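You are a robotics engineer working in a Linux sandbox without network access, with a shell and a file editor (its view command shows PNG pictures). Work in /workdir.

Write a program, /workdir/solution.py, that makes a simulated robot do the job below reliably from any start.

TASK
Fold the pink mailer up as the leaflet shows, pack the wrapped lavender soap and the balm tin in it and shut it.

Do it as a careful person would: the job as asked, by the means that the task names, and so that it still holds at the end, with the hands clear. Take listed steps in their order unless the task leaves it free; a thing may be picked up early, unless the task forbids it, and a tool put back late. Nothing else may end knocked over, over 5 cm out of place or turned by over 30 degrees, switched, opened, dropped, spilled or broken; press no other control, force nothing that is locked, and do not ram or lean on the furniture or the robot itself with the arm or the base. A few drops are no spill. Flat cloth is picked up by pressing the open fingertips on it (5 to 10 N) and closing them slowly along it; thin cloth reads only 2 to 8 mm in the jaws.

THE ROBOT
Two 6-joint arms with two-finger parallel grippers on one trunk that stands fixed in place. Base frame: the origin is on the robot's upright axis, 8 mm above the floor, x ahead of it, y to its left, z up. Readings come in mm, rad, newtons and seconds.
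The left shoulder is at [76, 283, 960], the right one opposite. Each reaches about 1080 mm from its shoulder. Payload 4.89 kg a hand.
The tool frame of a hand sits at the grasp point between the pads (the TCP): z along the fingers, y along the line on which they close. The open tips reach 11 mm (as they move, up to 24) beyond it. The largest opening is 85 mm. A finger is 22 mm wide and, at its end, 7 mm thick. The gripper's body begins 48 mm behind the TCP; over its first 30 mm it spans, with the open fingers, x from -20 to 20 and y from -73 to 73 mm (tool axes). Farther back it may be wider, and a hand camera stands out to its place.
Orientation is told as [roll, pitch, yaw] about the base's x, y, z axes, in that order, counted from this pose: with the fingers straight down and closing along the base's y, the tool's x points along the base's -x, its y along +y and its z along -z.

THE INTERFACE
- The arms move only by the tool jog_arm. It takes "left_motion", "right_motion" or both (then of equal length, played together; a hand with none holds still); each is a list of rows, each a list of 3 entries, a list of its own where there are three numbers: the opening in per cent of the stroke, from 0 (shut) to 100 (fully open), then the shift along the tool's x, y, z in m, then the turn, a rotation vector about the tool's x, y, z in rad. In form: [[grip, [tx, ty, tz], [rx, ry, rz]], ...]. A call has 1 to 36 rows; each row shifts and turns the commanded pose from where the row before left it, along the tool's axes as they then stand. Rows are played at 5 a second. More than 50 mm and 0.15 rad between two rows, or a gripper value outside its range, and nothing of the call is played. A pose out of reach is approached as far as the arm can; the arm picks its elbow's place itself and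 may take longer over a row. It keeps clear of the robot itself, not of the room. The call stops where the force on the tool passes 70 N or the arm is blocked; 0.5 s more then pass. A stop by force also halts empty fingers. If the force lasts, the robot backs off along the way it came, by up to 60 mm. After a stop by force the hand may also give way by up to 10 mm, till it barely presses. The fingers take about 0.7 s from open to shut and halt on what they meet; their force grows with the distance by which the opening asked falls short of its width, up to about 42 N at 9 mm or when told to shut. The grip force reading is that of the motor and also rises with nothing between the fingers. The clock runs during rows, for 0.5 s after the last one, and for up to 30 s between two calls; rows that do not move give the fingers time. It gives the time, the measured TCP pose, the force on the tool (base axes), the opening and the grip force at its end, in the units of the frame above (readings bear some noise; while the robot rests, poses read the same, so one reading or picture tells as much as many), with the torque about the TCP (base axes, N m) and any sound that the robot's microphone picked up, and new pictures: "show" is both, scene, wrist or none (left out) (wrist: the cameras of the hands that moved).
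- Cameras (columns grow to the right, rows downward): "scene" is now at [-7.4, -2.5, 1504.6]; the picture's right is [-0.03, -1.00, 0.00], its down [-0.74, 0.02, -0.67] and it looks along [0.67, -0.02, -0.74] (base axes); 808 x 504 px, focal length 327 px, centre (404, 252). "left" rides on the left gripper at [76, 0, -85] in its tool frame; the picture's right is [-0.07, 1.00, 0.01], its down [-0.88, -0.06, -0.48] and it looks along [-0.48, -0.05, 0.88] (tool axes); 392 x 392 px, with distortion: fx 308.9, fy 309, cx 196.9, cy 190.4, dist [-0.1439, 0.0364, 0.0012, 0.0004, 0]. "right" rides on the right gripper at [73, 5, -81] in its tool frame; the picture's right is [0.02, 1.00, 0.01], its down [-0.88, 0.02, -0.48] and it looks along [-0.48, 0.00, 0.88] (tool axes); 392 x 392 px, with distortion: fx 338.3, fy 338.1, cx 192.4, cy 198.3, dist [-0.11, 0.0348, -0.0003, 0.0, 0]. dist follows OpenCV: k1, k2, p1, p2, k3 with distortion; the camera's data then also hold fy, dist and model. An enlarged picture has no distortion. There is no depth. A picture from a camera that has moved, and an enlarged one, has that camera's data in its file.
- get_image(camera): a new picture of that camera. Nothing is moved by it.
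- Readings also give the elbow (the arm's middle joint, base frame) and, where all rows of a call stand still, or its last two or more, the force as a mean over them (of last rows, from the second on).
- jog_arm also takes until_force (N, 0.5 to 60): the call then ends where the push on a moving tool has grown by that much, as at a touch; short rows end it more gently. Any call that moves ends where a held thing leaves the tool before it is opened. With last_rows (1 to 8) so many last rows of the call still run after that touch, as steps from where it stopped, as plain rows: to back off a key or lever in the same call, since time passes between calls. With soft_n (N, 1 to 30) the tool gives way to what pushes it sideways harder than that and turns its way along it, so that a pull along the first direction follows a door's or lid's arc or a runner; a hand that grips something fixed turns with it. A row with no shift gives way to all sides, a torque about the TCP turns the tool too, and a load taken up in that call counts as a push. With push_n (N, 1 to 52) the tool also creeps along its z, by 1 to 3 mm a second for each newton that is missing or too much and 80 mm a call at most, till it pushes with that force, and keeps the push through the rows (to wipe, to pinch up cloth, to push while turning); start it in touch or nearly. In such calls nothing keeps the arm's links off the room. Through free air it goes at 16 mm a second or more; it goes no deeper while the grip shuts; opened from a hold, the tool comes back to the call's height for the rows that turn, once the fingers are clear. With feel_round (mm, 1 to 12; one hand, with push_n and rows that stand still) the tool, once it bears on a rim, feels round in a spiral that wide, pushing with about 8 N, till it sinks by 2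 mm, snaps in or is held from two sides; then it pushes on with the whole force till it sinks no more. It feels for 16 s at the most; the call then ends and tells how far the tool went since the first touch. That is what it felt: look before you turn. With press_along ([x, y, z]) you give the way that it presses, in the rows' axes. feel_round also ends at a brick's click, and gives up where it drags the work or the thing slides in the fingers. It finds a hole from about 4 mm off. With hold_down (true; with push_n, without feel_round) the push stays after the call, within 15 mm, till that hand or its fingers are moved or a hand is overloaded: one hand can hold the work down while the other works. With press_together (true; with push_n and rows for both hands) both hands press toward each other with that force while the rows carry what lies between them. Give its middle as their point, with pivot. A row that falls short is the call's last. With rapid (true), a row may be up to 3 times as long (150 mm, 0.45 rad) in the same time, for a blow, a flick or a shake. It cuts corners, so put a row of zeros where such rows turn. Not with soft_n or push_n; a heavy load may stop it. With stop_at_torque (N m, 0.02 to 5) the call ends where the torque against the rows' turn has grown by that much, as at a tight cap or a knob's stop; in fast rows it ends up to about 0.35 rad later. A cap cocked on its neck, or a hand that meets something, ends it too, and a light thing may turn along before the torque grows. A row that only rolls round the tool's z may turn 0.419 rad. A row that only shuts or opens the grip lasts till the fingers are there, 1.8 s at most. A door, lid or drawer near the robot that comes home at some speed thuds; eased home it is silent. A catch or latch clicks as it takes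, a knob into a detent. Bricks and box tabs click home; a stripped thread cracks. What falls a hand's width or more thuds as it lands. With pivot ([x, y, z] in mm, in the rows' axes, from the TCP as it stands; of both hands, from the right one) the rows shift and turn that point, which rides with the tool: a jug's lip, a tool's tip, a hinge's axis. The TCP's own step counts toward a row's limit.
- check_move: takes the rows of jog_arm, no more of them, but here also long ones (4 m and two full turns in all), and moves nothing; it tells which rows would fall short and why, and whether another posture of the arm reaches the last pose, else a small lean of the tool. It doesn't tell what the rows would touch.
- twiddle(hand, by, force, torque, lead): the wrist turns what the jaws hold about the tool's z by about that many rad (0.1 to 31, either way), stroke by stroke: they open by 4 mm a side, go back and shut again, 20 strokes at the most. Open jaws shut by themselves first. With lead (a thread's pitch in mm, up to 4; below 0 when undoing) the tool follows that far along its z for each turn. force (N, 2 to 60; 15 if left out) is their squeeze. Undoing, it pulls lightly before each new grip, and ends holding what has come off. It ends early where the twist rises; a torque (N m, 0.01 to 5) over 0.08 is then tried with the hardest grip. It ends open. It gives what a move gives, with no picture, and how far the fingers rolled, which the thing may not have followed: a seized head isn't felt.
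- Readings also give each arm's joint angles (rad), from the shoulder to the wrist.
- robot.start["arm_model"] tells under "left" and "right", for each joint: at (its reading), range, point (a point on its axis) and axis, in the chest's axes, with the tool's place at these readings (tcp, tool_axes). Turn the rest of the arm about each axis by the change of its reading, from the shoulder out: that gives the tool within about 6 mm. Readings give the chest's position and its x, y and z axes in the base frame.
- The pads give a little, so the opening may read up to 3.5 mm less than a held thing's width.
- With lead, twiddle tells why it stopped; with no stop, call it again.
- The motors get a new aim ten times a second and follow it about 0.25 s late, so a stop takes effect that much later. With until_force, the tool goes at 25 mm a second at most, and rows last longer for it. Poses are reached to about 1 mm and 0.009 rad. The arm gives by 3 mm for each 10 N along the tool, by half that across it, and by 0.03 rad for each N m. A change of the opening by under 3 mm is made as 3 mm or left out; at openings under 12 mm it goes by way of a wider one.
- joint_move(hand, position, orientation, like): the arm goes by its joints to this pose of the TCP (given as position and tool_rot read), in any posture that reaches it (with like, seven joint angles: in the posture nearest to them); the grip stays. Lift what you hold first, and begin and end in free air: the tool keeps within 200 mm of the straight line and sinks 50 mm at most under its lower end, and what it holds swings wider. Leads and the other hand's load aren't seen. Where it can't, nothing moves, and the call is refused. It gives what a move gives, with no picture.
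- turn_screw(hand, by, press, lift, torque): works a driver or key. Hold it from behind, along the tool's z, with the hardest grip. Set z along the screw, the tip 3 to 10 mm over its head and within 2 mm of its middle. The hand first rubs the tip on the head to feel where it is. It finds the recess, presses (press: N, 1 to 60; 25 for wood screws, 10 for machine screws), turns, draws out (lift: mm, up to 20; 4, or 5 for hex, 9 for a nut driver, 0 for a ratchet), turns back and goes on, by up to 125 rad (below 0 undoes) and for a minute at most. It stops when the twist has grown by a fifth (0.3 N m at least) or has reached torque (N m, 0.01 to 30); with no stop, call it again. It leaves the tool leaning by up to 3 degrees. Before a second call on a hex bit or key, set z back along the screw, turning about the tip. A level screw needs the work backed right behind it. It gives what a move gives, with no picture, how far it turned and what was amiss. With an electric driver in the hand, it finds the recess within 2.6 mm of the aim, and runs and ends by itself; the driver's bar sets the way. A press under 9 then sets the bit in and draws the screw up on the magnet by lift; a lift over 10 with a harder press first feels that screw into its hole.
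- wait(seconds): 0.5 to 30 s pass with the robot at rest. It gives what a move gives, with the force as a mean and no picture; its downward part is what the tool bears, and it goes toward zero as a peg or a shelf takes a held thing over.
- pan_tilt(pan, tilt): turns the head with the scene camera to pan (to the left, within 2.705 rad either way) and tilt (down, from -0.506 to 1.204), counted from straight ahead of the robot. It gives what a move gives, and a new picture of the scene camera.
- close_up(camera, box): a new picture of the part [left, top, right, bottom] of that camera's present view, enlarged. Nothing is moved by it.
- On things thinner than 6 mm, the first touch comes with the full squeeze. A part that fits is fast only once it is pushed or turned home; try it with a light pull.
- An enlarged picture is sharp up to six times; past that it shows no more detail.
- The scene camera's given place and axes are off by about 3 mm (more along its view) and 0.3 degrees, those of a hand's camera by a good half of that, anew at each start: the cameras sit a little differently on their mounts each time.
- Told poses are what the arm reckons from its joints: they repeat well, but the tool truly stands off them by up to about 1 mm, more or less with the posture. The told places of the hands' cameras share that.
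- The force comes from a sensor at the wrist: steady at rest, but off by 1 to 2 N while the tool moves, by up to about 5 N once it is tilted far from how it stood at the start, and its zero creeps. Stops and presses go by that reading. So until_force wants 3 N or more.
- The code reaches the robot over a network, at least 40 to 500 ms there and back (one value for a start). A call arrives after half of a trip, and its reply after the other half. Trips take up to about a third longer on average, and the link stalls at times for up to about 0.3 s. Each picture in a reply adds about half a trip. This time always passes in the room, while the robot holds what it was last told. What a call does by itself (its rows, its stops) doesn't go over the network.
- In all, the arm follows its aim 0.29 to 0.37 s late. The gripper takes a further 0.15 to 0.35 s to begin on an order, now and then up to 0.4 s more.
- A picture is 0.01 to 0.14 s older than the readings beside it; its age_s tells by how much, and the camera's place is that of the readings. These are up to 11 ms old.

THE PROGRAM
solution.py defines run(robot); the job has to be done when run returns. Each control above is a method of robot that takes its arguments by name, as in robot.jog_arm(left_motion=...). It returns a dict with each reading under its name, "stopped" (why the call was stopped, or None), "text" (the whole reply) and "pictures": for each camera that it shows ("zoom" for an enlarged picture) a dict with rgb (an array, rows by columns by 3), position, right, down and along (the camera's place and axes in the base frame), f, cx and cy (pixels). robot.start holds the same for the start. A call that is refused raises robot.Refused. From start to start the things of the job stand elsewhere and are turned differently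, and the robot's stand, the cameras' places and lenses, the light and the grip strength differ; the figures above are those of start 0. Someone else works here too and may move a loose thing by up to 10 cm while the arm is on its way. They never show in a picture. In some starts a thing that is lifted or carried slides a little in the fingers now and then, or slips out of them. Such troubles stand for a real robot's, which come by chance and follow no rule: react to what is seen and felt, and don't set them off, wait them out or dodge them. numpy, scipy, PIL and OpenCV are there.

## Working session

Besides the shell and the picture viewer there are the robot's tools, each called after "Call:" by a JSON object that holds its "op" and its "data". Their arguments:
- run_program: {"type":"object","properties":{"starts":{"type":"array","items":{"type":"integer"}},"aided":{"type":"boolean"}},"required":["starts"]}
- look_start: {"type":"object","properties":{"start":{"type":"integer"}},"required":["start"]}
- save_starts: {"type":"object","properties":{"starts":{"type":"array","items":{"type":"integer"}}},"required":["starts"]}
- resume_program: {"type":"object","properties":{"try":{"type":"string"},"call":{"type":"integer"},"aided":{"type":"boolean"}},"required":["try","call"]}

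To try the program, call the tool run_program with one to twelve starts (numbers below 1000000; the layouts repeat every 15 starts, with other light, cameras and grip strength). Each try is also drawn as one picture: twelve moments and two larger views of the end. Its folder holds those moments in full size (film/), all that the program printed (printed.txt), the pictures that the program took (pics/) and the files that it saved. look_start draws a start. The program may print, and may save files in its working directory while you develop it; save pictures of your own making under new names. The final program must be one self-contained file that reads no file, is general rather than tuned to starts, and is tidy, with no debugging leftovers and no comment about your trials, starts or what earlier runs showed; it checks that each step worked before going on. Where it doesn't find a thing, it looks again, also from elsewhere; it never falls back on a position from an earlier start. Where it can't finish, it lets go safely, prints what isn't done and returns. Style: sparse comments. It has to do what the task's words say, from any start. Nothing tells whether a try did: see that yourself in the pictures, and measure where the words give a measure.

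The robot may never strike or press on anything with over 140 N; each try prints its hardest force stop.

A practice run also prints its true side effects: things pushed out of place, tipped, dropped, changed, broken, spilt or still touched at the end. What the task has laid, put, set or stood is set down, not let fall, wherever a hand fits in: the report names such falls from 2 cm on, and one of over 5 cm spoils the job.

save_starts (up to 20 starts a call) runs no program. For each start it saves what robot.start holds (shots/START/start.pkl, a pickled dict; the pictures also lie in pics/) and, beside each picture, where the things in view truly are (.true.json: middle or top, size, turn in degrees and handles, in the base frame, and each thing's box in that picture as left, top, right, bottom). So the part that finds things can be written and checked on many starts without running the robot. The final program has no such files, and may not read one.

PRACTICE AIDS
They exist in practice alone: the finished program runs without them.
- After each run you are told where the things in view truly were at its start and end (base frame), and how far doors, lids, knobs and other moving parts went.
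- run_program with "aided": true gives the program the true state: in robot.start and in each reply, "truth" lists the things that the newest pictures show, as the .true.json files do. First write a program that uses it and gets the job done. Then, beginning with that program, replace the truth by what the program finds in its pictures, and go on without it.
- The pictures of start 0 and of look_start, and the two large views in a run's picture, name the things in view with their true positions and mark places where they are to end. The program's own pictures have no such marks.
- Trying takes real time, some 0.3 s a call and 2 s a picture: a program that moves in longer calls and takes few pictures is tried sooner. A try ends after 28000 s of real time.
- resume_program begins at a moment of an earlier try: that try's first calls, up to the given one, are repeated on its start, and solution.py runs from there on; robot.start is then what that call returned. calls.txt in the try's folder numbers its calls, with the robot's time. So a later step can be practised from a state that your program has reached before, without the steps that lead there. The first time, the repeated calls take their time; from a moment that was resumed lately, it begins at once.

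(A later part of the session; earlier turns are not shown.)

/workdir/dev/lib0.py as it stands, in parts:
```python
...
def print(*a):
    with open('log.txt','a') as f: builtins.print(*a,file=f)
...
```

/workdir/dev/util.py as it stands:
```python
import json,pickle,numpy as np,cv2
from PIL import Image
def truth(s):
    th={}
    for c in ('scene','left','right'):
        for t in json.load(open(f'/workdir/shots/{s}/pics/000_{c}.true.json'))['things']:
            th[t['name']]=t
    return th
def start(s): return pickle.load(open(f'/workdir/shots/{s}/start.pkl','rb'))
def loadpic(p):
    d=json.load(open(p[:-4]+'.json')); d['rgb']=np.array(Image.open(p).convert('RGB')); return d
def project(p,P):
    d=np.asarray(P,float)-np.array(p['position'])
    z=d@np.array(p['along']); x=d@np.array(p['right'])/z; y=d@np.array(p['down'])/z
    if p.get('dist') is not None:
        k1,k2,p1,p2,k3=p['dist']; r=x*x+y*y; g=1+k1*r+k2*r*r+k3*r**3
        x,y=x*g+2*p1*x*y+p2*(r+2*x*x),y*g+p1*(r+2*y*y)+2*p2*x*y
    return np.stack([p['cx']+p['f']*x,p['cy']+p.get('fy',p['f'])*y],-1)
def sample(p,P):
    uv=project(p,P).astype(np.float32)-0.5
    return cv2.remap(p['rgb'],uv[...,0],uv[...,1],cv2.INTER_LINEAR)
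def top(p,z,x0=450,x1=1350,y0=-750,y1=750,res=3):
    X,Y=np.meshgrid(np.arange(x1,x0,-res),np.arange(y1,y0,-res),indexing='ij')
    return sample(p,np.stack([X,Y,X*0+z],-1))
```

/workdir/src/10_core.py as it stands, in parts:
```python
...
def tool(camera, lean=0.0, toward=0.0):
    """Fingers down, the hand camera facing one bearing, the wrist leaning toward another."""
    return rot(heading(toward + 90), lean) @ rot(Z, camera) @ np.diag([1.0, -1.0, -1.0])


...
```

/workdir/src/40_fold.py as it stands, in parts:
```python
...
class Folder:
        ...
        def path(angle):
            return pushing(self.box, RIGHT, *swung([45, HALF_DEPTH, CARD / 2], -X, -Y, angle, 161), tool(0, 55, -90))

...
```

Call:
{"op": "resume_program", "data": {"try": "024_start13", "call": 117, "aided": true}}

```text
start 13: the program ran to its end; ended at 310 s after 43 calls; force stops 0; side effects: none; picture: runs/025_start13/film.png
truly, at the start (base frame, mm): pink mailer middle [741.0, 118.0, 735.0], turned -84.0 degrees; wrapped lavender soap middle [732.0, -189.0, 743.0], turned 122.0 degrees; pink mailer inside top [745.0, 118.0, 737.0], turned -84.0 degrees; balm tin middle [868.0, 316.0, 742.0], turned -11.0 degrees; pink mailer left inner wall middle [720.0, 311.0, 735.0], turned to 0.0 degrees (shut 90.0, open 0.0); pink mailer left wall top middle [724.0, 277.0, 735.0], turned to 0.0 degrees (shut 90.0, open 0.0); pink mailer left front ear middle [643.0, 223.0, 735.0], turned to -0.0 degrees (shut 90.0, open 0.0); pink mailer right front ear middle [667.0, -6.0, 735.0], turned to -0.0 degrees (shut 90.0, open 0.0); pink mailer left outer wall middle [728.0, 242.0, 735.0], turned to -0.0 degrees (shut 90.0, open 0.0); pink mailer right inner wall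 middle [762.0, -75.0, 735.0], turned to 0.0 degrees (shut 90.0, open 0.0); pink mailer right wall top middle [758.0, -41.0, 735.0], turned to 0.0 degrees (shut 90.0, open 0.0); pink mailer left back ear middle [815.0, 241.0, 735.0], turned to 0.0 degrees (shut 90.0, open 0.0); pink mailer right outer wall middle [754.0, -6.0, 735.0], turned to -0.0 degrees (shut 90.0, open 0.0); pink mailer front wall middle [654.0, 109.0, 735.0], turned to 0.0 degrees (shut 90.0, open 0.0); shoe spray can middle [763.0, -377.0, 811.0], turned 122.0 degrees; pink mailer left lid wing middle [904.0, 241.0, 735.0], turned to 0.0 degrees (shut 90.0, open 0.0)
truly, at the end (base frame, mm): pink mailer middle [691.0, 90.0, 735.0], turned -90.0 degrees; wrapped lavender soap middle [738.0, -186.0, 743.0], turned 115.0 degrees; pink mailer inside top [695.0, 90.0, 737.0], turned -90.0 degrees; balm tin middle [868.0, 316.0, 742.0], turned -11.0 degrees; pink mailer left lid wing middle [746.0, 195.0, 854.0], turned to 1.4 degrees (shut 90.0, open 0.0); pink mailer right lid wing middle [747.0, -15.0, 854.0], turned to 0.6 degrees (shut 90.0, open 0.0); pink mailer left wall top middle [691.0, 180.0, 800.0], turned to 69.4 degrees (shut 90.0, open 0.0); pink mailer right wall top middle [691.0, 0.0, 798.0], turned to 89.2 degrees (shut 90.0, open 0.0); pink mailer right front ear middle [660.0, 0.0, 766.0], turned to 89.5 degrees (shut 90.0, open 0.0); pink mailer left front ear middle [660.0, 180.0, 766.0], turned to 89.5 degrees (shut 90.0, open 0.0); pink mailer right outer wall middle [691.0, -4.0, 767.0], turned to 89.6 degrees (shut 90.0, open 0.0); pink mailer left outer wall middle [691.0, 183.0, 767.0], turned to 89.9 degrees (shut 90.0, open 0.0); pink mailer left inner wall middle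 [691.0, 176.0, 770.0], turned to 109.1 degrees (shut 90.0, open 0.0); pink mailer right inner wall middle [691.0, 3.0, 767.0], turned to 90.2 degrees (shut 90.0, open 0.0); pink mailer right back ear middle [723.0, 0.0, 766.0], turned to 89.5 degrees (shut 90.0, open 0.0); pink mailer left back ear middle [723.0, 180.0, 766.0], turned to 89.5 degrees (shut 90.0, open 0.0)
truly, parts that move: pink mailer left inner wall turns from 90 (shut) to 0 (open) degrees: 0 at the start, 0 to 109.2 on the way, 109.1 at the end; pink mailer left wall top turns from 90 (shut) to 0 (open) degrees: 0 at the start, -0.3 to 94 on the way, 69.4 at the end; pink mailer left front ear turns from 90 (shut) to 0 (open) degrees: -0 at the start, -0 to 90 on the way, 89.5 at the end; pink mailer right front ear turns from 90 (shut) to 0 (open) degrees: -0 at the start, -0 to 90 on the way, 89.5 at the end; pink mailer left outer wall turns from 90 (shut) to 0 (open) degrees: -0 at the start, -0 to 90.4 on the way, 89.9 at the end; pink mailer right inner wall turns from 90 (shut) to 0 (open) degrees: 0 at the start, 0 to 109.2 on the way, 90.2 at the end; pink mailer right wall top turns from 90 (shut) to 0 (open) degrees: 0 at the start, 0 to 90.2 on the way, 89.2 at the end; pink mailer left back ear turns from 90 (shut) to 0 (open) degrees: 0 at the start, 0 to 90 on the way, 89.5 at the end
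```

```bash
cd /workdir && dev/l 's[0-9]*' '2::3'
```

```text
/workdir/runs/025_start13
== x call 117 t=243 real=0
  #119 heard: click, click
  119 top: r(80,-9,67)F(1,-1,5)g0.0 | m(0,0,-0) y0 t0 bw=88 fw=90 lbe=84 lfe=84 rbe=90 rfe=90 riw=99 row=90 rwt=80
  122 top: r(79,-9,67)F(1,-4,17)g0.0 | m(0,0,-0) y0 t0 bw=88 fw=90 lbe=84 lfe=84 rbe=90 rfe=90 riw=98 row=90 rwt=81
  124 top: r(79,-9,66)F(1,-6,30)g0.0 | m(0,0,-0) y0 t0 bw=88 fw=90 lbe=84 lfe=84 rbe=90 rfe=90 riw=90 row=90 rwt=90
time: 250.5
left_position: [577.0, 344.2, 973.4]
left_tool_rot: [-0.133, -0.225, -0.501]
left_contact_force: [0.0, -0.9, -0.5]
left_wrist_torque: [0.11, -0.02, 0.04]
left_grip_width: 39.9
left_finger_force: 0.2
left_joint angles: [-0.232, 0.054, 0.0, 2.009, 2.14, 1.323, -0.738]
left_elbow: [84.0, 418.1, 1383.9]
right_position: [679.0, 9.0, 823.0]
right_tool_rot: [-0.263, -0.079, 1.581]
right_contact_force: [-6.2, -1.2, 30.0]
right_wrist_torque: [-0.28, 0.1, -0.03]
right_grip_width: 0.0
right_finger_force: 28.7
right_joint angles: [0.44, 0.721, 0.0, 1.541, 2.534, 1.609, -1.136]
right_elbow: [311.0, -293.7, 1278.6]
right joints allow a turn about the tool's z of: [4.189, -1.92]
chest position: [-0.6, -0.1, 960.0]
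chest axes: [[1.0, 0.0, 0.0008], [0.0, 1.0, 0.0], [-0.0008, 0.0, 1.0]]
head pan, tilt: [0.01, 0.785]
  126 off: r(80,-10,110)F(0,0,-1)g0.0 | m(0,0,-0) y0 t0 bw=88 fw=90 lfe=84 rbe=90 rfe=90 riw=90 row=90 rwt=89
  134 under: l(-218,2,12)F(1,-1,0)g0.0 r(44,-58,47)F(0,1,0)g2.7 | m(1,-1,16) y0 t9 bw=90 fw=90 rbe=90 rfe=90 riw=90 row=90 rwt=89
  137 up: l(-110,-9,112)F(-0,-0,-0)g0.0 r(38,-56,38)F(0,0,9)g2.7 | m(0,0,-0) y0 t0 fw=90 lbe=89 lfe=89 liw=6 low=82 lwt=7 rbe=90 rfe=90 riw=90 row=90 rwt=89
  139 over: l(-42,-12,64)F(-0,0,2)g0.0 r(38,-56,38)F(2,0,9)g2.7 | m(1,-0,-0) y0 t0 fw=90 lbe=90 lfe=90 liw=11 low=90 lwt=85 rfe=90 riw=90 row=90 rwt=89
  141 open: l(-80,-10,60)F(4,0,4)g71.1 r(38,-56,38)F(-1,1,9)g2.7 | m(0,0,-0) y0 t0 fw=90 lbe=89 lfe=89 liw=22 low=79 lwt=87 rbe=90 rfe=90 riw=90 row=90 rwt=89
  143 in: l(-79,-10,49)F(4,0,3)g62.7 r(37,-56,38)F(-2,1,9)g2.7 | m(-1,0,-0) y0 t0 fw=90 lbe=89 lfe=89 liw=58 low=81 lwt=64 rbe=90 rfe=90 riw=90 row=90 rwt=89
  145 in: l(-78,-10,36)F(1,-1,-0)g40.3 r(37,-56,38)F(-1,1,9)g2.7 | m(0,0,-0) y0 t0 fw=90 lbe=89 lfe=89 liw=60 low=87 lwt=78 rbe=90 rfe=90 riw=90 row=90 rwt=89
  147 in: l(-84,-10,29)F(1,0,1)g23.6 r(37,-56,38)F(-1,0,9)g2.7 | m(0,0,-0) y0 t0 fw=90 lbe=89 lfe=90 liw=64 low=89 lwt=94 rbe=90 rfe=90 riw=90 row=90 rwt=89
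  149 in: l(-87,-11,28)F(8,-1,7)g18.6 r(37,-56,37)F(-3,1,9)g2.7 | m(-1,0,-0) y0 t0 fw=90 lbe=89 lfe=89 liw=80 low=89 lwt=86 rbe=90 rfe=90 riw=90 row=90 rwt=89
  151 squeezed: l(-88,-11,29)F(4,-1,9)g16.7 r(37,-56,37)F(-3,1,9)g2.7 | m(-1,0,-0) y0 t0 fw=90 lbe=90 lfe=90 liw=90 low=89 lwt=79 rbe=90 rfe=90 riw=90 row=90 rwt=89
  159 look: m(-0,-1,-0) y0 t0 lbe=90 lfe=90 liw=109 low=90 lwt=69 rbe=90 rfe=90 riw=90 row=90 rwt=89
== done t=310 real=161
```

View /workdir/runs/025_start13/s159_look.png

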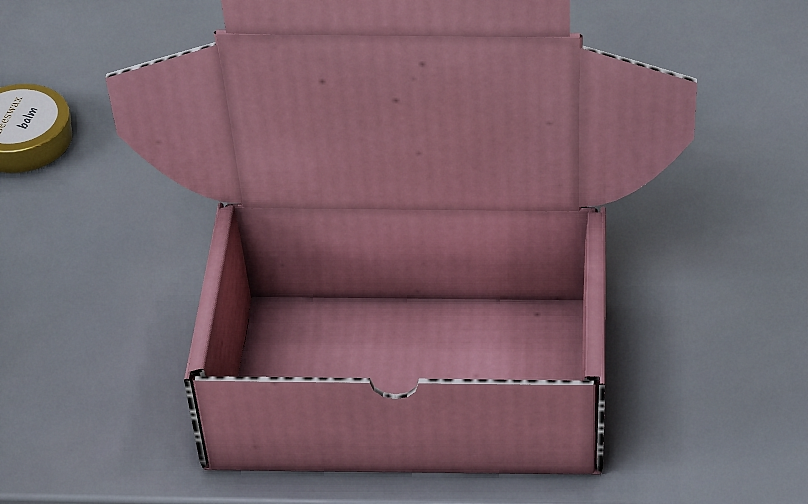

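```bash
cd /workdir
python3 - <<'E'
import sys; sys.path.insert(0,'dev')
from util import *
import glob
fs=[f for f in glob.glob('runs/00[23]*/**/*.png',recursive=True) if 'film' not in f]
print(fs[:20])
E
```

```text
['runs/002_start0/leaf.png', 'runs/002_start0/blank.png', 'runs/002_start0/pics/000_scene.png', 'runs/002_start0/pics/000_left.png', 'runs/002_start0/pics/000_right.png', 'runs/002_start0/pics/001_zoom.png', 'runs/002_start0/pics/002_zoom.png', 'runs/003_start13/s006_a.png', 'runs/003_start13/s017_arc.png', 'runs/003_start13/s014_arc.png', 'runs/003_start13/pics/008_zoom.png', 'runs/003_start13/pics/000_scene.png', 'runs/003_start13/pics/000_left.png', 'runs/003_start13/pics/022_zoom.png', 'runs/003_start13/pics/007_scene.png', 'runs/003_start13/pics/018_zoom.png', 'runs/003_start13/pics/000_right.png']
```

```bash
cd /workdir && cat src/10_core.py src/20_model.py
```

```text
"""Folds the pink mailer, packs the soap and the balm tin in it and shuts it."""
from collections import namedtuple

import cv2
import numpy as np
from scipy import ndimage, optimize
from scipy.spatial.transform import Rotation

X, Y, Z = np.eye(3)
LEFT, RIGHT = -1, 1
NAME = {LEFT: "left", RIGHT: "right"}
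STROKE = 85.0
TIP = np.array([0.0, 0.0, 24.0])
# Corners of the shut fingertips, from the middle of their end.
TIP_CORNERS = np.array([[a * x, b * y, z] for x, y, z in ((11, 7, 0), (7.5, 13, -8))
                        for a in (-1, 1) for b in (-1, 1)])

Pose = namedtuple("Pose", "p R grip step", defaults=(None, None))


class Failed(Exception):
    pass


def unit(v):
    v = np.asarray(v, float)
    return v / np.linalg.norm(v, axis=-1, keepdims=True)


def rot(axis, degrees):
    return Rotation.from_rotvec(unit(axis) * np.radians(degrees)).as_matrix()


def heading(degrees):
    return np.array([np.cos(np.radians(degrees)), np.sin(np.radians(degrees)), 0.0])


def bearing(v):
    return np.degrees(np.arctan2(v[1], v[0]))


def wrap(degrees, period=360.0):
    return (degrees + period / 2) % period - period / 2


def turn_between(a, b):
    return Rotation.from_matrix(a.T @ b).as_rotvec()


def tool(camera, lean=0.0, toward=0.0):
    """Fingers down, the hand camera facing one bearing, the wrist leaning toward another."""
    return rot(heading(toward + 90), lean) @ rot(Z, camera) @ np.diag([1.0, -1.0, -1.0])


def tips(opening):
    """The point midway between the fingers' ends, in the tool frame."""
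    return Z * (np.sqrt(57.5 ** 2 - (opening / 2 - 5.7) ** 2) - 33.2)


def blend(a, b, t):
    return Pose(a.p + (b.p - a.p) * t, a.R @ Rotation.from_rotvec(turn_between(a.R, b.R) * t).as_matrix(),
                a.grip + (b.grip - a.grip) * t)


def gap(a, b):
    return np.linalg.norm(a.p - b.p) + 100 * np.linalg.norm(turn_between(a.R, b.R))


def raised(pose, height):
    return pose._replace(p=pose.p + Z * height)


class Frame:
    """A level frame on the table. Poses are written for the right side and mirrored for the left."""

    def __init__(self, origin, yaw):
        self.origin, self.yaw, self.R = np.array(origin, float), float(yaw), rot(Z, yaw)

    def world(self, p):
        return self.origin + np.asarray(p, float) @ self.R.T

    def local(self, p):
        return (np.asarray(p, float) - self.origin) @ self.R

    def pose(self, side, point, R, grip=0.0, at=None, step=None):
        p = np.asarray(point, float) - R @ (tips(grip) if at is None else np.asarray(at, float))
        mirror = np.diag([side, 1.0, 1.0])
        return Pose(self.world(mirror @ p), self.R @ mirror @ R @ np.diag([1.0, side, 1.0]), grip, step)


class Arms:
    """Plays paths of absolute poses as jog rows and keeps track of the commanded poses."""

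    def __init__(self, robot):
        self.robot = robot
        self.state = dict(robot.start)
        self.aim = {side: self.measured(side) for side in NAME}
        self.heard = ""

    def call(self, control, **arguments):
        reply = getattr(self.robot, control)(**arguments)
        self.state.update(reply)
        self.heard += reply["text"]
        return reply

    def read(self, side, what):
        return np.array(self.state[f"{NAME[side]}_{what}"], float)

    def measured(self, side):
        R = Rotation.from_euler("xyz", self.read(side, "tool_rot")).as_matrix() @ np.diag([-1.0, 1.0, -1.0])
        return Pose(self.read(side, "position"), R, min(STROKE, float(self.read(side, "grip_width"))))

    def move(self, paths, step=40.0, rest=0, **options):
        """Moves the hands together along their paths and returns why they were stopped, if they were."""
        tracks = self.tracks(paths, step, rest)
        while any(tracks.values()):
            chunk = {side: [self.aim[side]] + track[:36] for side, track in tracks.items()}
            reply = self.call("jog_arm", **{f"{NAME[side]}_motion": self.rows(poses)
                                            for side, poses in chunk.items()}, **options)
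            stopped, played = reply["stopped"], 36
            for side, poses in chunk.items():
                self.aim[side] = poses[-1]
                if stopped:
                    row, self.aim[side] = self.reached(side, poses)
                    played = min(played, row)
                elif f"{NAME[side]} hand out of reach" in reply["text"]:
                    self.aim[side] = self.measured(side)._replace(grip=poses[-1].grip)
            for side in set(NAME) - set(chunk):
                if stopped:
                    self.aim[side] = self.measured(side)._replace(grip=self.aim[side].grip)
            if stopped and "left the tool" not in stopped:
                return stopped
            tracks = {side: track[played:] for side, track in tracks.items()}
        return None

    def tracks(self, paths, step, rest):
        paths = {side: [path] if isinstance(path, Pose) else list(path) for side, path in paths.items()}
        tracks = {side: [self.aim[side]] for side in paths}
        for i in range(max(map(len, paths.values()))):
            legs = {side: (tracks[side][-1], path[min(i, len(path) - 1)]) for side, path in paths.items()}
            count = int(np.ceil(max(max(1, np.linalg.norm(b.p - a.p) / (b.step or step),
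                                        np.linalg.norm(turn_between(a.R, b.R)) / 0.145) for a, b in legs.values())))
            for side, (a, b) in legs.items():
                b = b if b.grip is not None else b._replace(grip=a.grip)
                tracks[side] += [blend(a, b, (k + 1) / count) for k in range(count)]
        return {side: track[1:] + track[-1:] * rest for side, track in tracks.items()}

    @staticmethod
    def rows(poses):
        return [[float(np.clip(b.grip / STROKE * 100, 0, 100)), (a.R.T @ (b.p - a.p) / 1000).tolist(),
                 turn_between(a.R, b.R).tolist()] for a, b in zip(poses, poses[1:])]

    def reached(self, side, poses):
        here = self.measured(side)
        nearest = int(np.argmin([gap(pose, here) for pose in poses]))
        options = [(i, blend(poses[i], poses[i + 1], t)) for i in (nearest - 1, nearest)
                   if 0 <= i < len(poses) - 1 for t in np.linspace(0, 1, 81)]
        return min(options, key=lambda option: gap(option[1], here))

    def grip(self, side, opening):
        self.move({side: self.aim[side]._replace(grip=opening)}, rest=2)
        return float(self.read(side, "grip_width"))

    def shift(self, side, by, **options):
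        return self.move({side: self.aim[side]._replace(p=self.aim[side].p + by)}, **options)


# The mailer in its own frame: x to its right, y toward the lid, z up from the table (mm).
CARD = 3.0
HALF_DEPTH = 56.5
HEIGHT = 63.0
WALL_X = 93.4
EAR_X = 90.0
WING_X = 82.2
LID = 109.3
TUCK = 56.0
```

```bash
cd /workdir && cat src/40_fold.py src/60_job.py && cat dev/build.py dev/x1.py && ls dev src runs
```

```text
def pushing(frame, side, point, normal, R, step=None):
    """The shut fingertips against the outside of a panel, at a point of its middle plane."""
    reach = CARD / 2 + np.max(TIP_CORNERS @ R.T @ normal)
    return frame.pose(side, point - normal * reach, R, step=step)


def swung(hinge, axis, along, angle, radius):
    """A point of a panel that lay flat and is folded up by an angle, and its inward normal."""
    turn = rot(axis, angle)
    return np.asarray(hinge, float) + turn @ along * radius, turn @ np.cross(axis, along)


def sweep(start, end, step=10.0):
    return np.linspace(start, end, int(np.ceil(abs(end - start) / step)) + 1)


class Folder:
    def aside(self, side):
        return self.box.pose(side, [250, -110, 215], tool(-60, 15, -30), self.arms.aim[side].grip, at=TIP)

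    def withdraw(self, *sides):
        self.arms.move({side: self.aside(side) for side in sides})

    def hold_flat(self, side, point, R, opening=STROKE):
        """Holds the card down with both open fingertips."""
        on = self.box.pose(side, [*point, CARD + 11 * abs(R[2, 0])], R, opening)
        self.arms.move({side: [raised(on, 100), raised(on, 30), raised(on, 6)._replace(step=10),
                               raised(on, -14)._replace(step=5)]})

    def let_up(self, side, height=110):
        aim = self.arms.aim[side]
        self.arms.move({side: [raised(aim, 22)._replace(step=8), raised(aim, height)]})

    def front_hold(self, frame, side, grip, lean=0.0):
        return frame.pose(side, [38, -HALF_DEPTH - lean, 37], tool(0, 25, 0), grip, at=TIP)

    def pinch_front(self, side):
        """Takes the front wall between the fingers and brings the mailer to its working place."""
        over = self.front_hold(self.box, side, 45, 3)
        self.arms.move({side: [raised(over, 60), over._replace(step=15)]})
        self.arms.move({side: self.front_hold(self.box, side, 0)}, rest=4)
        if not 1 < self.arms.read(side, "grip_width") < 6:
            raise Failed("the front wall is not in the fingers")
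        self.box = self.place
        self.arms.move({side: self.front_hold(self.box, side, 0)}, step=8)

    def bear_down(self, side):
        self.arms.move({side: raised(self.front_hold(self.box, side, 0), -5)}, step=6)

    def release(self, side):
        self.arms.move({side: self.front_hold(self.box, side, 0)})
        self.arms.grip(side, 40)
        self.arms.shift(side, Z * 65)

    def press_crease(self, height):
        """Presses a folded wall down to a height, so that it springs back to about upright."""
        for _ in range(5):
            here = self.arms.measured(RIGHT)
            missing = self.box.local(here.p + here.R @ TIP)[2] - height
            spare = 52 - self.arms.read(RIGHT, "contact_force")[2]
            if missing < 0.7 or spare < 4:
                break
            self.arms.shift(RIGHT, -Z * min(1.8 * missing + 1, spare / 2), step=5)
        self.note("pressed")

    def front_path(self, angle, radius=None):
        radius = radius or np.interp(angle, [0, 50, 130], [50, 47, 53])
        R = tool(0, np.interp(angle, [50, 135], [55, 18]), np.interp(angle, [50, 135], [-90, -60]))
        return pushing(self.box, RIGHT, *swung([45, -HALF_DEPTH, CARD / 2], -X, -Y, angle, radius), R)

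    def way_under_front(self):
        under = self.front_path(-20, 54)
        outside = under._replace(p=under.p - self.box.R @ Y * 45)
        return [raised(outside, 120), outside, under._replace(step=15)]

    def break_back(self):
        """Swings the floor up against the held back wall, which leaves the lid off the table afterward."""
        def path(angle):
            return pushing(self.box, RIGHT, *swung([45, HALF_DEPTH, CARD / 2], -X, -Y, angle, 161), tool(0, 55, -90))

        self.hold_flat(LEFT, [35, 110], tool(0, 15, 0), 25)
        self.arms.move({RIGHT: self.way_under_front()})
        self.arms.move({RIGHT: [path(a) for a in sweep(5, 77)]}, step=20)
        self.arms.move({RIGHT: [*(path(a) for a in sweep(77, 10, 12)), self.way_under_front()[-1]]})
        self.let_up(LEFT, 80)

    def fold_front(self):
        self.hold_flat(LEFT, [70, 28], tool(-90))
        self.arms.move({RIGHT: [self.front_path(a) for a in sweep(-10, 150)]}, step=12)
        self.press_crease(28)
        self.arms.move({RIGHT: [*(self.front_path(a) for a in sweep(150, 60, 20)), self.front_path(60, 125)]})
        self.let_up(LEFT, 100)

    def back_path(self, angle):
        R = tool(np.interp(angle, [100, 125], [-90, 0]), np.interp(angle, [105, 135], [30, 15]),
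                 np.interp(angle, [50, 110, 135], [-20, 0, 25]))
        if angle < 85:
            edge = swung([106, HALF_DEPTH, CARD / 2], X, Y, angle, 162)[0]
            return self.box.pose(RIGHT, edge + Y * 13, R, at=[0, 0, 0])
        x, radius = np.interp(angle, [90, 125, 140], [92, 86, 30]), np.interp(angle, [125, 132], [141, 53])
        return pushing(self.box, RIGHT, *swung([x, HALF_DEPTH, CARD / 2], X, Y, angle, radius), R)

    def fold_back(self):
        self.hold_flat(LEFT, [185, 0], tool(0, 20, 0))
        start = self.back_path(21)
        beside = start._replace(p=start.p + self.box.R @ X * 65)
        self.arms.move({RIGHT: [self.box.pose(RIGHT, [160, -60, 110], tool(-30, 33, -50)),
                                raised(beside, 20), start._replace(step=20)]})
        self.arms.move({RIGHT: [self.back_path(a) for a in sweep(30, 60)]}, step=20)
        for height in (28, 25):
            self.arms.move({RIGHT: [self.back_path(a) for a in (*sweep(70, 110, 15), *sweep(118, 160, 6))]}, step=25)
            self.press_crease(height)
            self.arms.move({RIGHT: [self.back_path(a) for a in (155, 140, 132, 125, 110, 90, 70)]})
        self.note("rest")
        self.arms.shift(RIGHT, self.box.R @ [90, 10, 10])
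        self.let_up(LEFT)

    def fold_ears(self, side):
        def front(angle):
            R = tool(np.interp(angle, [0, 160], [-90, -20]), 14, np.interp(angle, [0, 160], [-70, 50]))
            return pushing(self.box, side, *swung([EAR_X, -HALF_DEPTH, 22], Z, X, angle, 41), R)

        def back(angle):
            azimuth = np.interp(angle, [20, 130], [8, -55])
            R = tool(azimuth, np.interp(angle, [40, 130], [40, 25]), azimuth)
            return pushing(self.box, side, *swung([EAR_X, HALF_DEPTH + 2, 20], -Z, X, angle, 42), R)

        self.pinch_front(-side)
        self.bear_down(-side)
        self.arms.move({side: [raised(front(-48), 80), front(-48)._replace(step=25)]})
        self.crease_flap(side, front, -48, 158, 70)
        self.arms.move({side: [raised(front(70), 70)]})
        self.arms.move({side: [self.box.pose(side, point, tool(8, 40, 8)) for point in
                               ([175, -20, 80], [175, 105, 40], [140, 118, 25], [112, 116, 20])]}, step=30)
        self.crease_flap(side, back, -55, 160, 130)
        out = raised(back(130), 70)
        self.arms.move({side: out._replace(p=out.p - self.box.R @ Y * 15)}, step=25)

    def crease_flap(self, side, path, start, top, end):
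        angles = [*sweep(start, top), top, *sweep(top, 85, 20), *sweep(85, top, 15), top]
        self.arms.move({side: [path(a) for a in angles]}, rest=1)
        self.note("flap")
        self.arms.move({side: [path(a) for a in sweep(top, end, 20)]})

    def square_back(self, side):
        points = [185, -20, 125], [185, 115, 125], [92, 115, 125], [90, 85, 125], [90, 64, 125], [92, 105, 125], [190, 105, 125]
        self.arms.move({side: [self.box.pose(side, point, tool(0, 33, -8)) for point in points]}, step=30)

    def roll_side(self, side, far_edge):
        def lift(angle):
            R = tool(-10, 36, -40)
            if angle < 60:
                edge = swung([WALL_X, -6, CARD / 2], -Y, X, angle, 131)[0]
                return self.box.pose(side, edge, R, at=[-12, 0, -2])
            return pushing(self.box, side, *swung([WALL_X, -8, CARD / 2], -Y, X, angle, 110), R)

        def over(angle):
            R = tool(np.interp(angle, [30, 90], [-10, -90]), np.interp(angle, [0, 80], [36, 10]),
                     np.interp(angle, [20, 80], [-40, -90]))
            return pushing(self.box, side, *swung([WALL_X - 3, -12, HEIGHT + 3], -Y, Z, angle, 48), R)

        def astride(inner, outer, z):
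            return self.box.pose(side, [(inner + outer) / 2, -10, z], tool(-90, 10, -90), outer - inner, step=5)

        held = self.front_hold(self.box, -side, 0)
        pivot = self.box.world([-side * far_edge, 0, 0])
        tilt = rot(self.box.R @ Y, -side * np.degrees(52 / (far_edge + 225)))
        outside = lift(16)._replace(p=lift(16).p + self.box.R @ X * side * 40)
        self.arms.move({side: raised(outside, 70), -side: Pose(pivot + tilt @ (held.p - pivot), tilt @ held.R, 0)})
        self.arms.move({side: [outside, lift(16)._replace(step=10)]}, step=25)
        self.note("under")
        self.bear_down(-side)
        self.arms.move({side: [lift(a) for a in sweep(20, 88)]}, step=15)
        self.note("up")
        self.arms.move({side: [over(a) for a in sweep(10, 100)]}, step=12)
        self.note("over")
        self.arms.move({side: astride(46, 116, 58)}, rest=3)
        self.note("open")
        self.arms.heard = ""
        for inner, outer, z in ((50, 112, 46), (58, 98, 35), (72, 96, 28), (84, 96, 24)):
            self.arms.move({side: astride(inner, outer, z)}, rest=2)
            self.note("in")
        width = self.arms.grip(side, 0)
        self.note("squeezed")
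        self.arms.grip(side, 70)
        self.arms.shift(side, self.box.R @ [0, -25, 70])
        return width


class Job(Folder):
    def __init__(self, robot):
        self.arms = Arms(robot)

    def note(self, what):
        pass

    def lay_out(self):
        self.look()
        self.place = Frame([607 + 85, 90, self.box.origin[2]], -90)
        for _ in range(3):
            if np.linalg.norm(self.box.origin - self.place.origin) < 4 and abs(wrap(self.box.yaw - self.place.yaw)) < 2:
                break
            on = self.box.pose(LEFT, [0, 45, CARD], tool(-90), STROKE)
            self.arms.move({LEFT: [raised(on, 12), raised(on, -5)._replace(step=4)]})
            self.arms.move({LEFT: raised(self.place.pose(LEFT, [0, 45, CARD], tool(-90), STROKE), -5)}, step=15)
            self.let_up(LEFT, 50)
            self.look()

    def front(self):
        self.break_back()
        self.fold_front()

    def back(self):
        self.fold_back()
        self.withdraw(LEFT, RIGHT)
        self.look()

    def ears(self, side):
        self.fold_ears(side)
        self.withdraw(side)
        self.note("ears")
        if side == LEFT:
            self.release(RIGHT)
            self.withdraw(RIGHT)
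            self.look()

    def wall(self, side):
        if side == LEFT:
            self.pinch_front(RIGHT)
        self.square_back(side)
        self.roll_side(side, 226 if side == RIGHT else 95)
        self.release(-side)
        self.withdraw(LEFT, RIGHT)
        self.look()

    def steps(self):
        return [("lay", self.lay_out), ("front", self.front), ("back", self.back),
                ("earsL", lambda: self.ears(LEFT)), ("earsR", lambda: self.ears(RIGHT)),
                ("wallR", lambda: self.wall(RIGHT)), ("wallL", lambda: self.wall(LEFT))]
#!/usr/bin/env python3
import sys,glob,os,re
src=''.join(open(f).read() for f in sorted(glob.glob('/workdir/src/*.py')))
if sys.argv[1]=='final':
    src=re.sub(r'\n *self\.note\(.*\)','',src).replace('    def note(self, what):\n        pass\n\n','')
else:
    a=[x for x in sys.argv[2:] if not x.startswith('-')]
    cfg=dict(first=a[0],last=a[1],n=0,state=None,notes='-q' not in sys.argv,truthlook='-t' in sys.argv,names=None)
    if os.path.exists('/workdir/dev/names'): cfg['names']=open('/workdir/dev/names').read().split()
    if len(a)>2:
        d=sorted(glob.glob(f'/workdir/runs/{a[2]}*'))[-1]
        S={l.split(' ',1)[0]:l.strip().split(' ',2)[1:] for l in open(f'{d}/states.txt')}
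        n,st=S[a[0]] if a[0] in S else S['end']; cfg['n']=int(n); cfg['state']=st
        print('resume',os.path.basename(d),n)
    for x in sys.argv:
        if x.startswith('-x'): src+=open(f'/workdir/dev/{x[1:]}.py').read()
    src+='\nCFG='+repr(cfg)+'\n'+open('/workdir/dev/harness.py').read()
open('/workdir/solution.py','w').write(src)
compile(src,'solution.py','exec')
def _x(self):
    side=RIGHT
    R=tool(0,15,-70)
    on=self.box.pose(side,[80,-8,69],R)
    self.arms.move({side:[raised(on,40),raised(on,5)]})
    for z in (-5,-12,-20):
        self.arms.move({side:raised(on,z)},step=4); self.note('top')
    log(self.arms.state['text'])
    self.arms.move({side:raised(on,40)}); self.note('off')
    self.withdraw(side)
    self.wall(LEFT)
Job.x=_x
dev:
build.py
e1.py
harness.py
l
lib0.py
mock.py
sheet.py
util.py
x1.py

runs:
002_start0
003_start13
004_start13
005_start13
006_start13
007_start13
008_start13
009_start13
010_start13
011_start13
014_start13
015_start13
016_start13
017_start13
018_start13
019_start13
020_start13
021_start13
022_start13
023_start13
024_start13
025_start13

src:
10_core.py
20_model.py
40_fold.py
60_job.py
```

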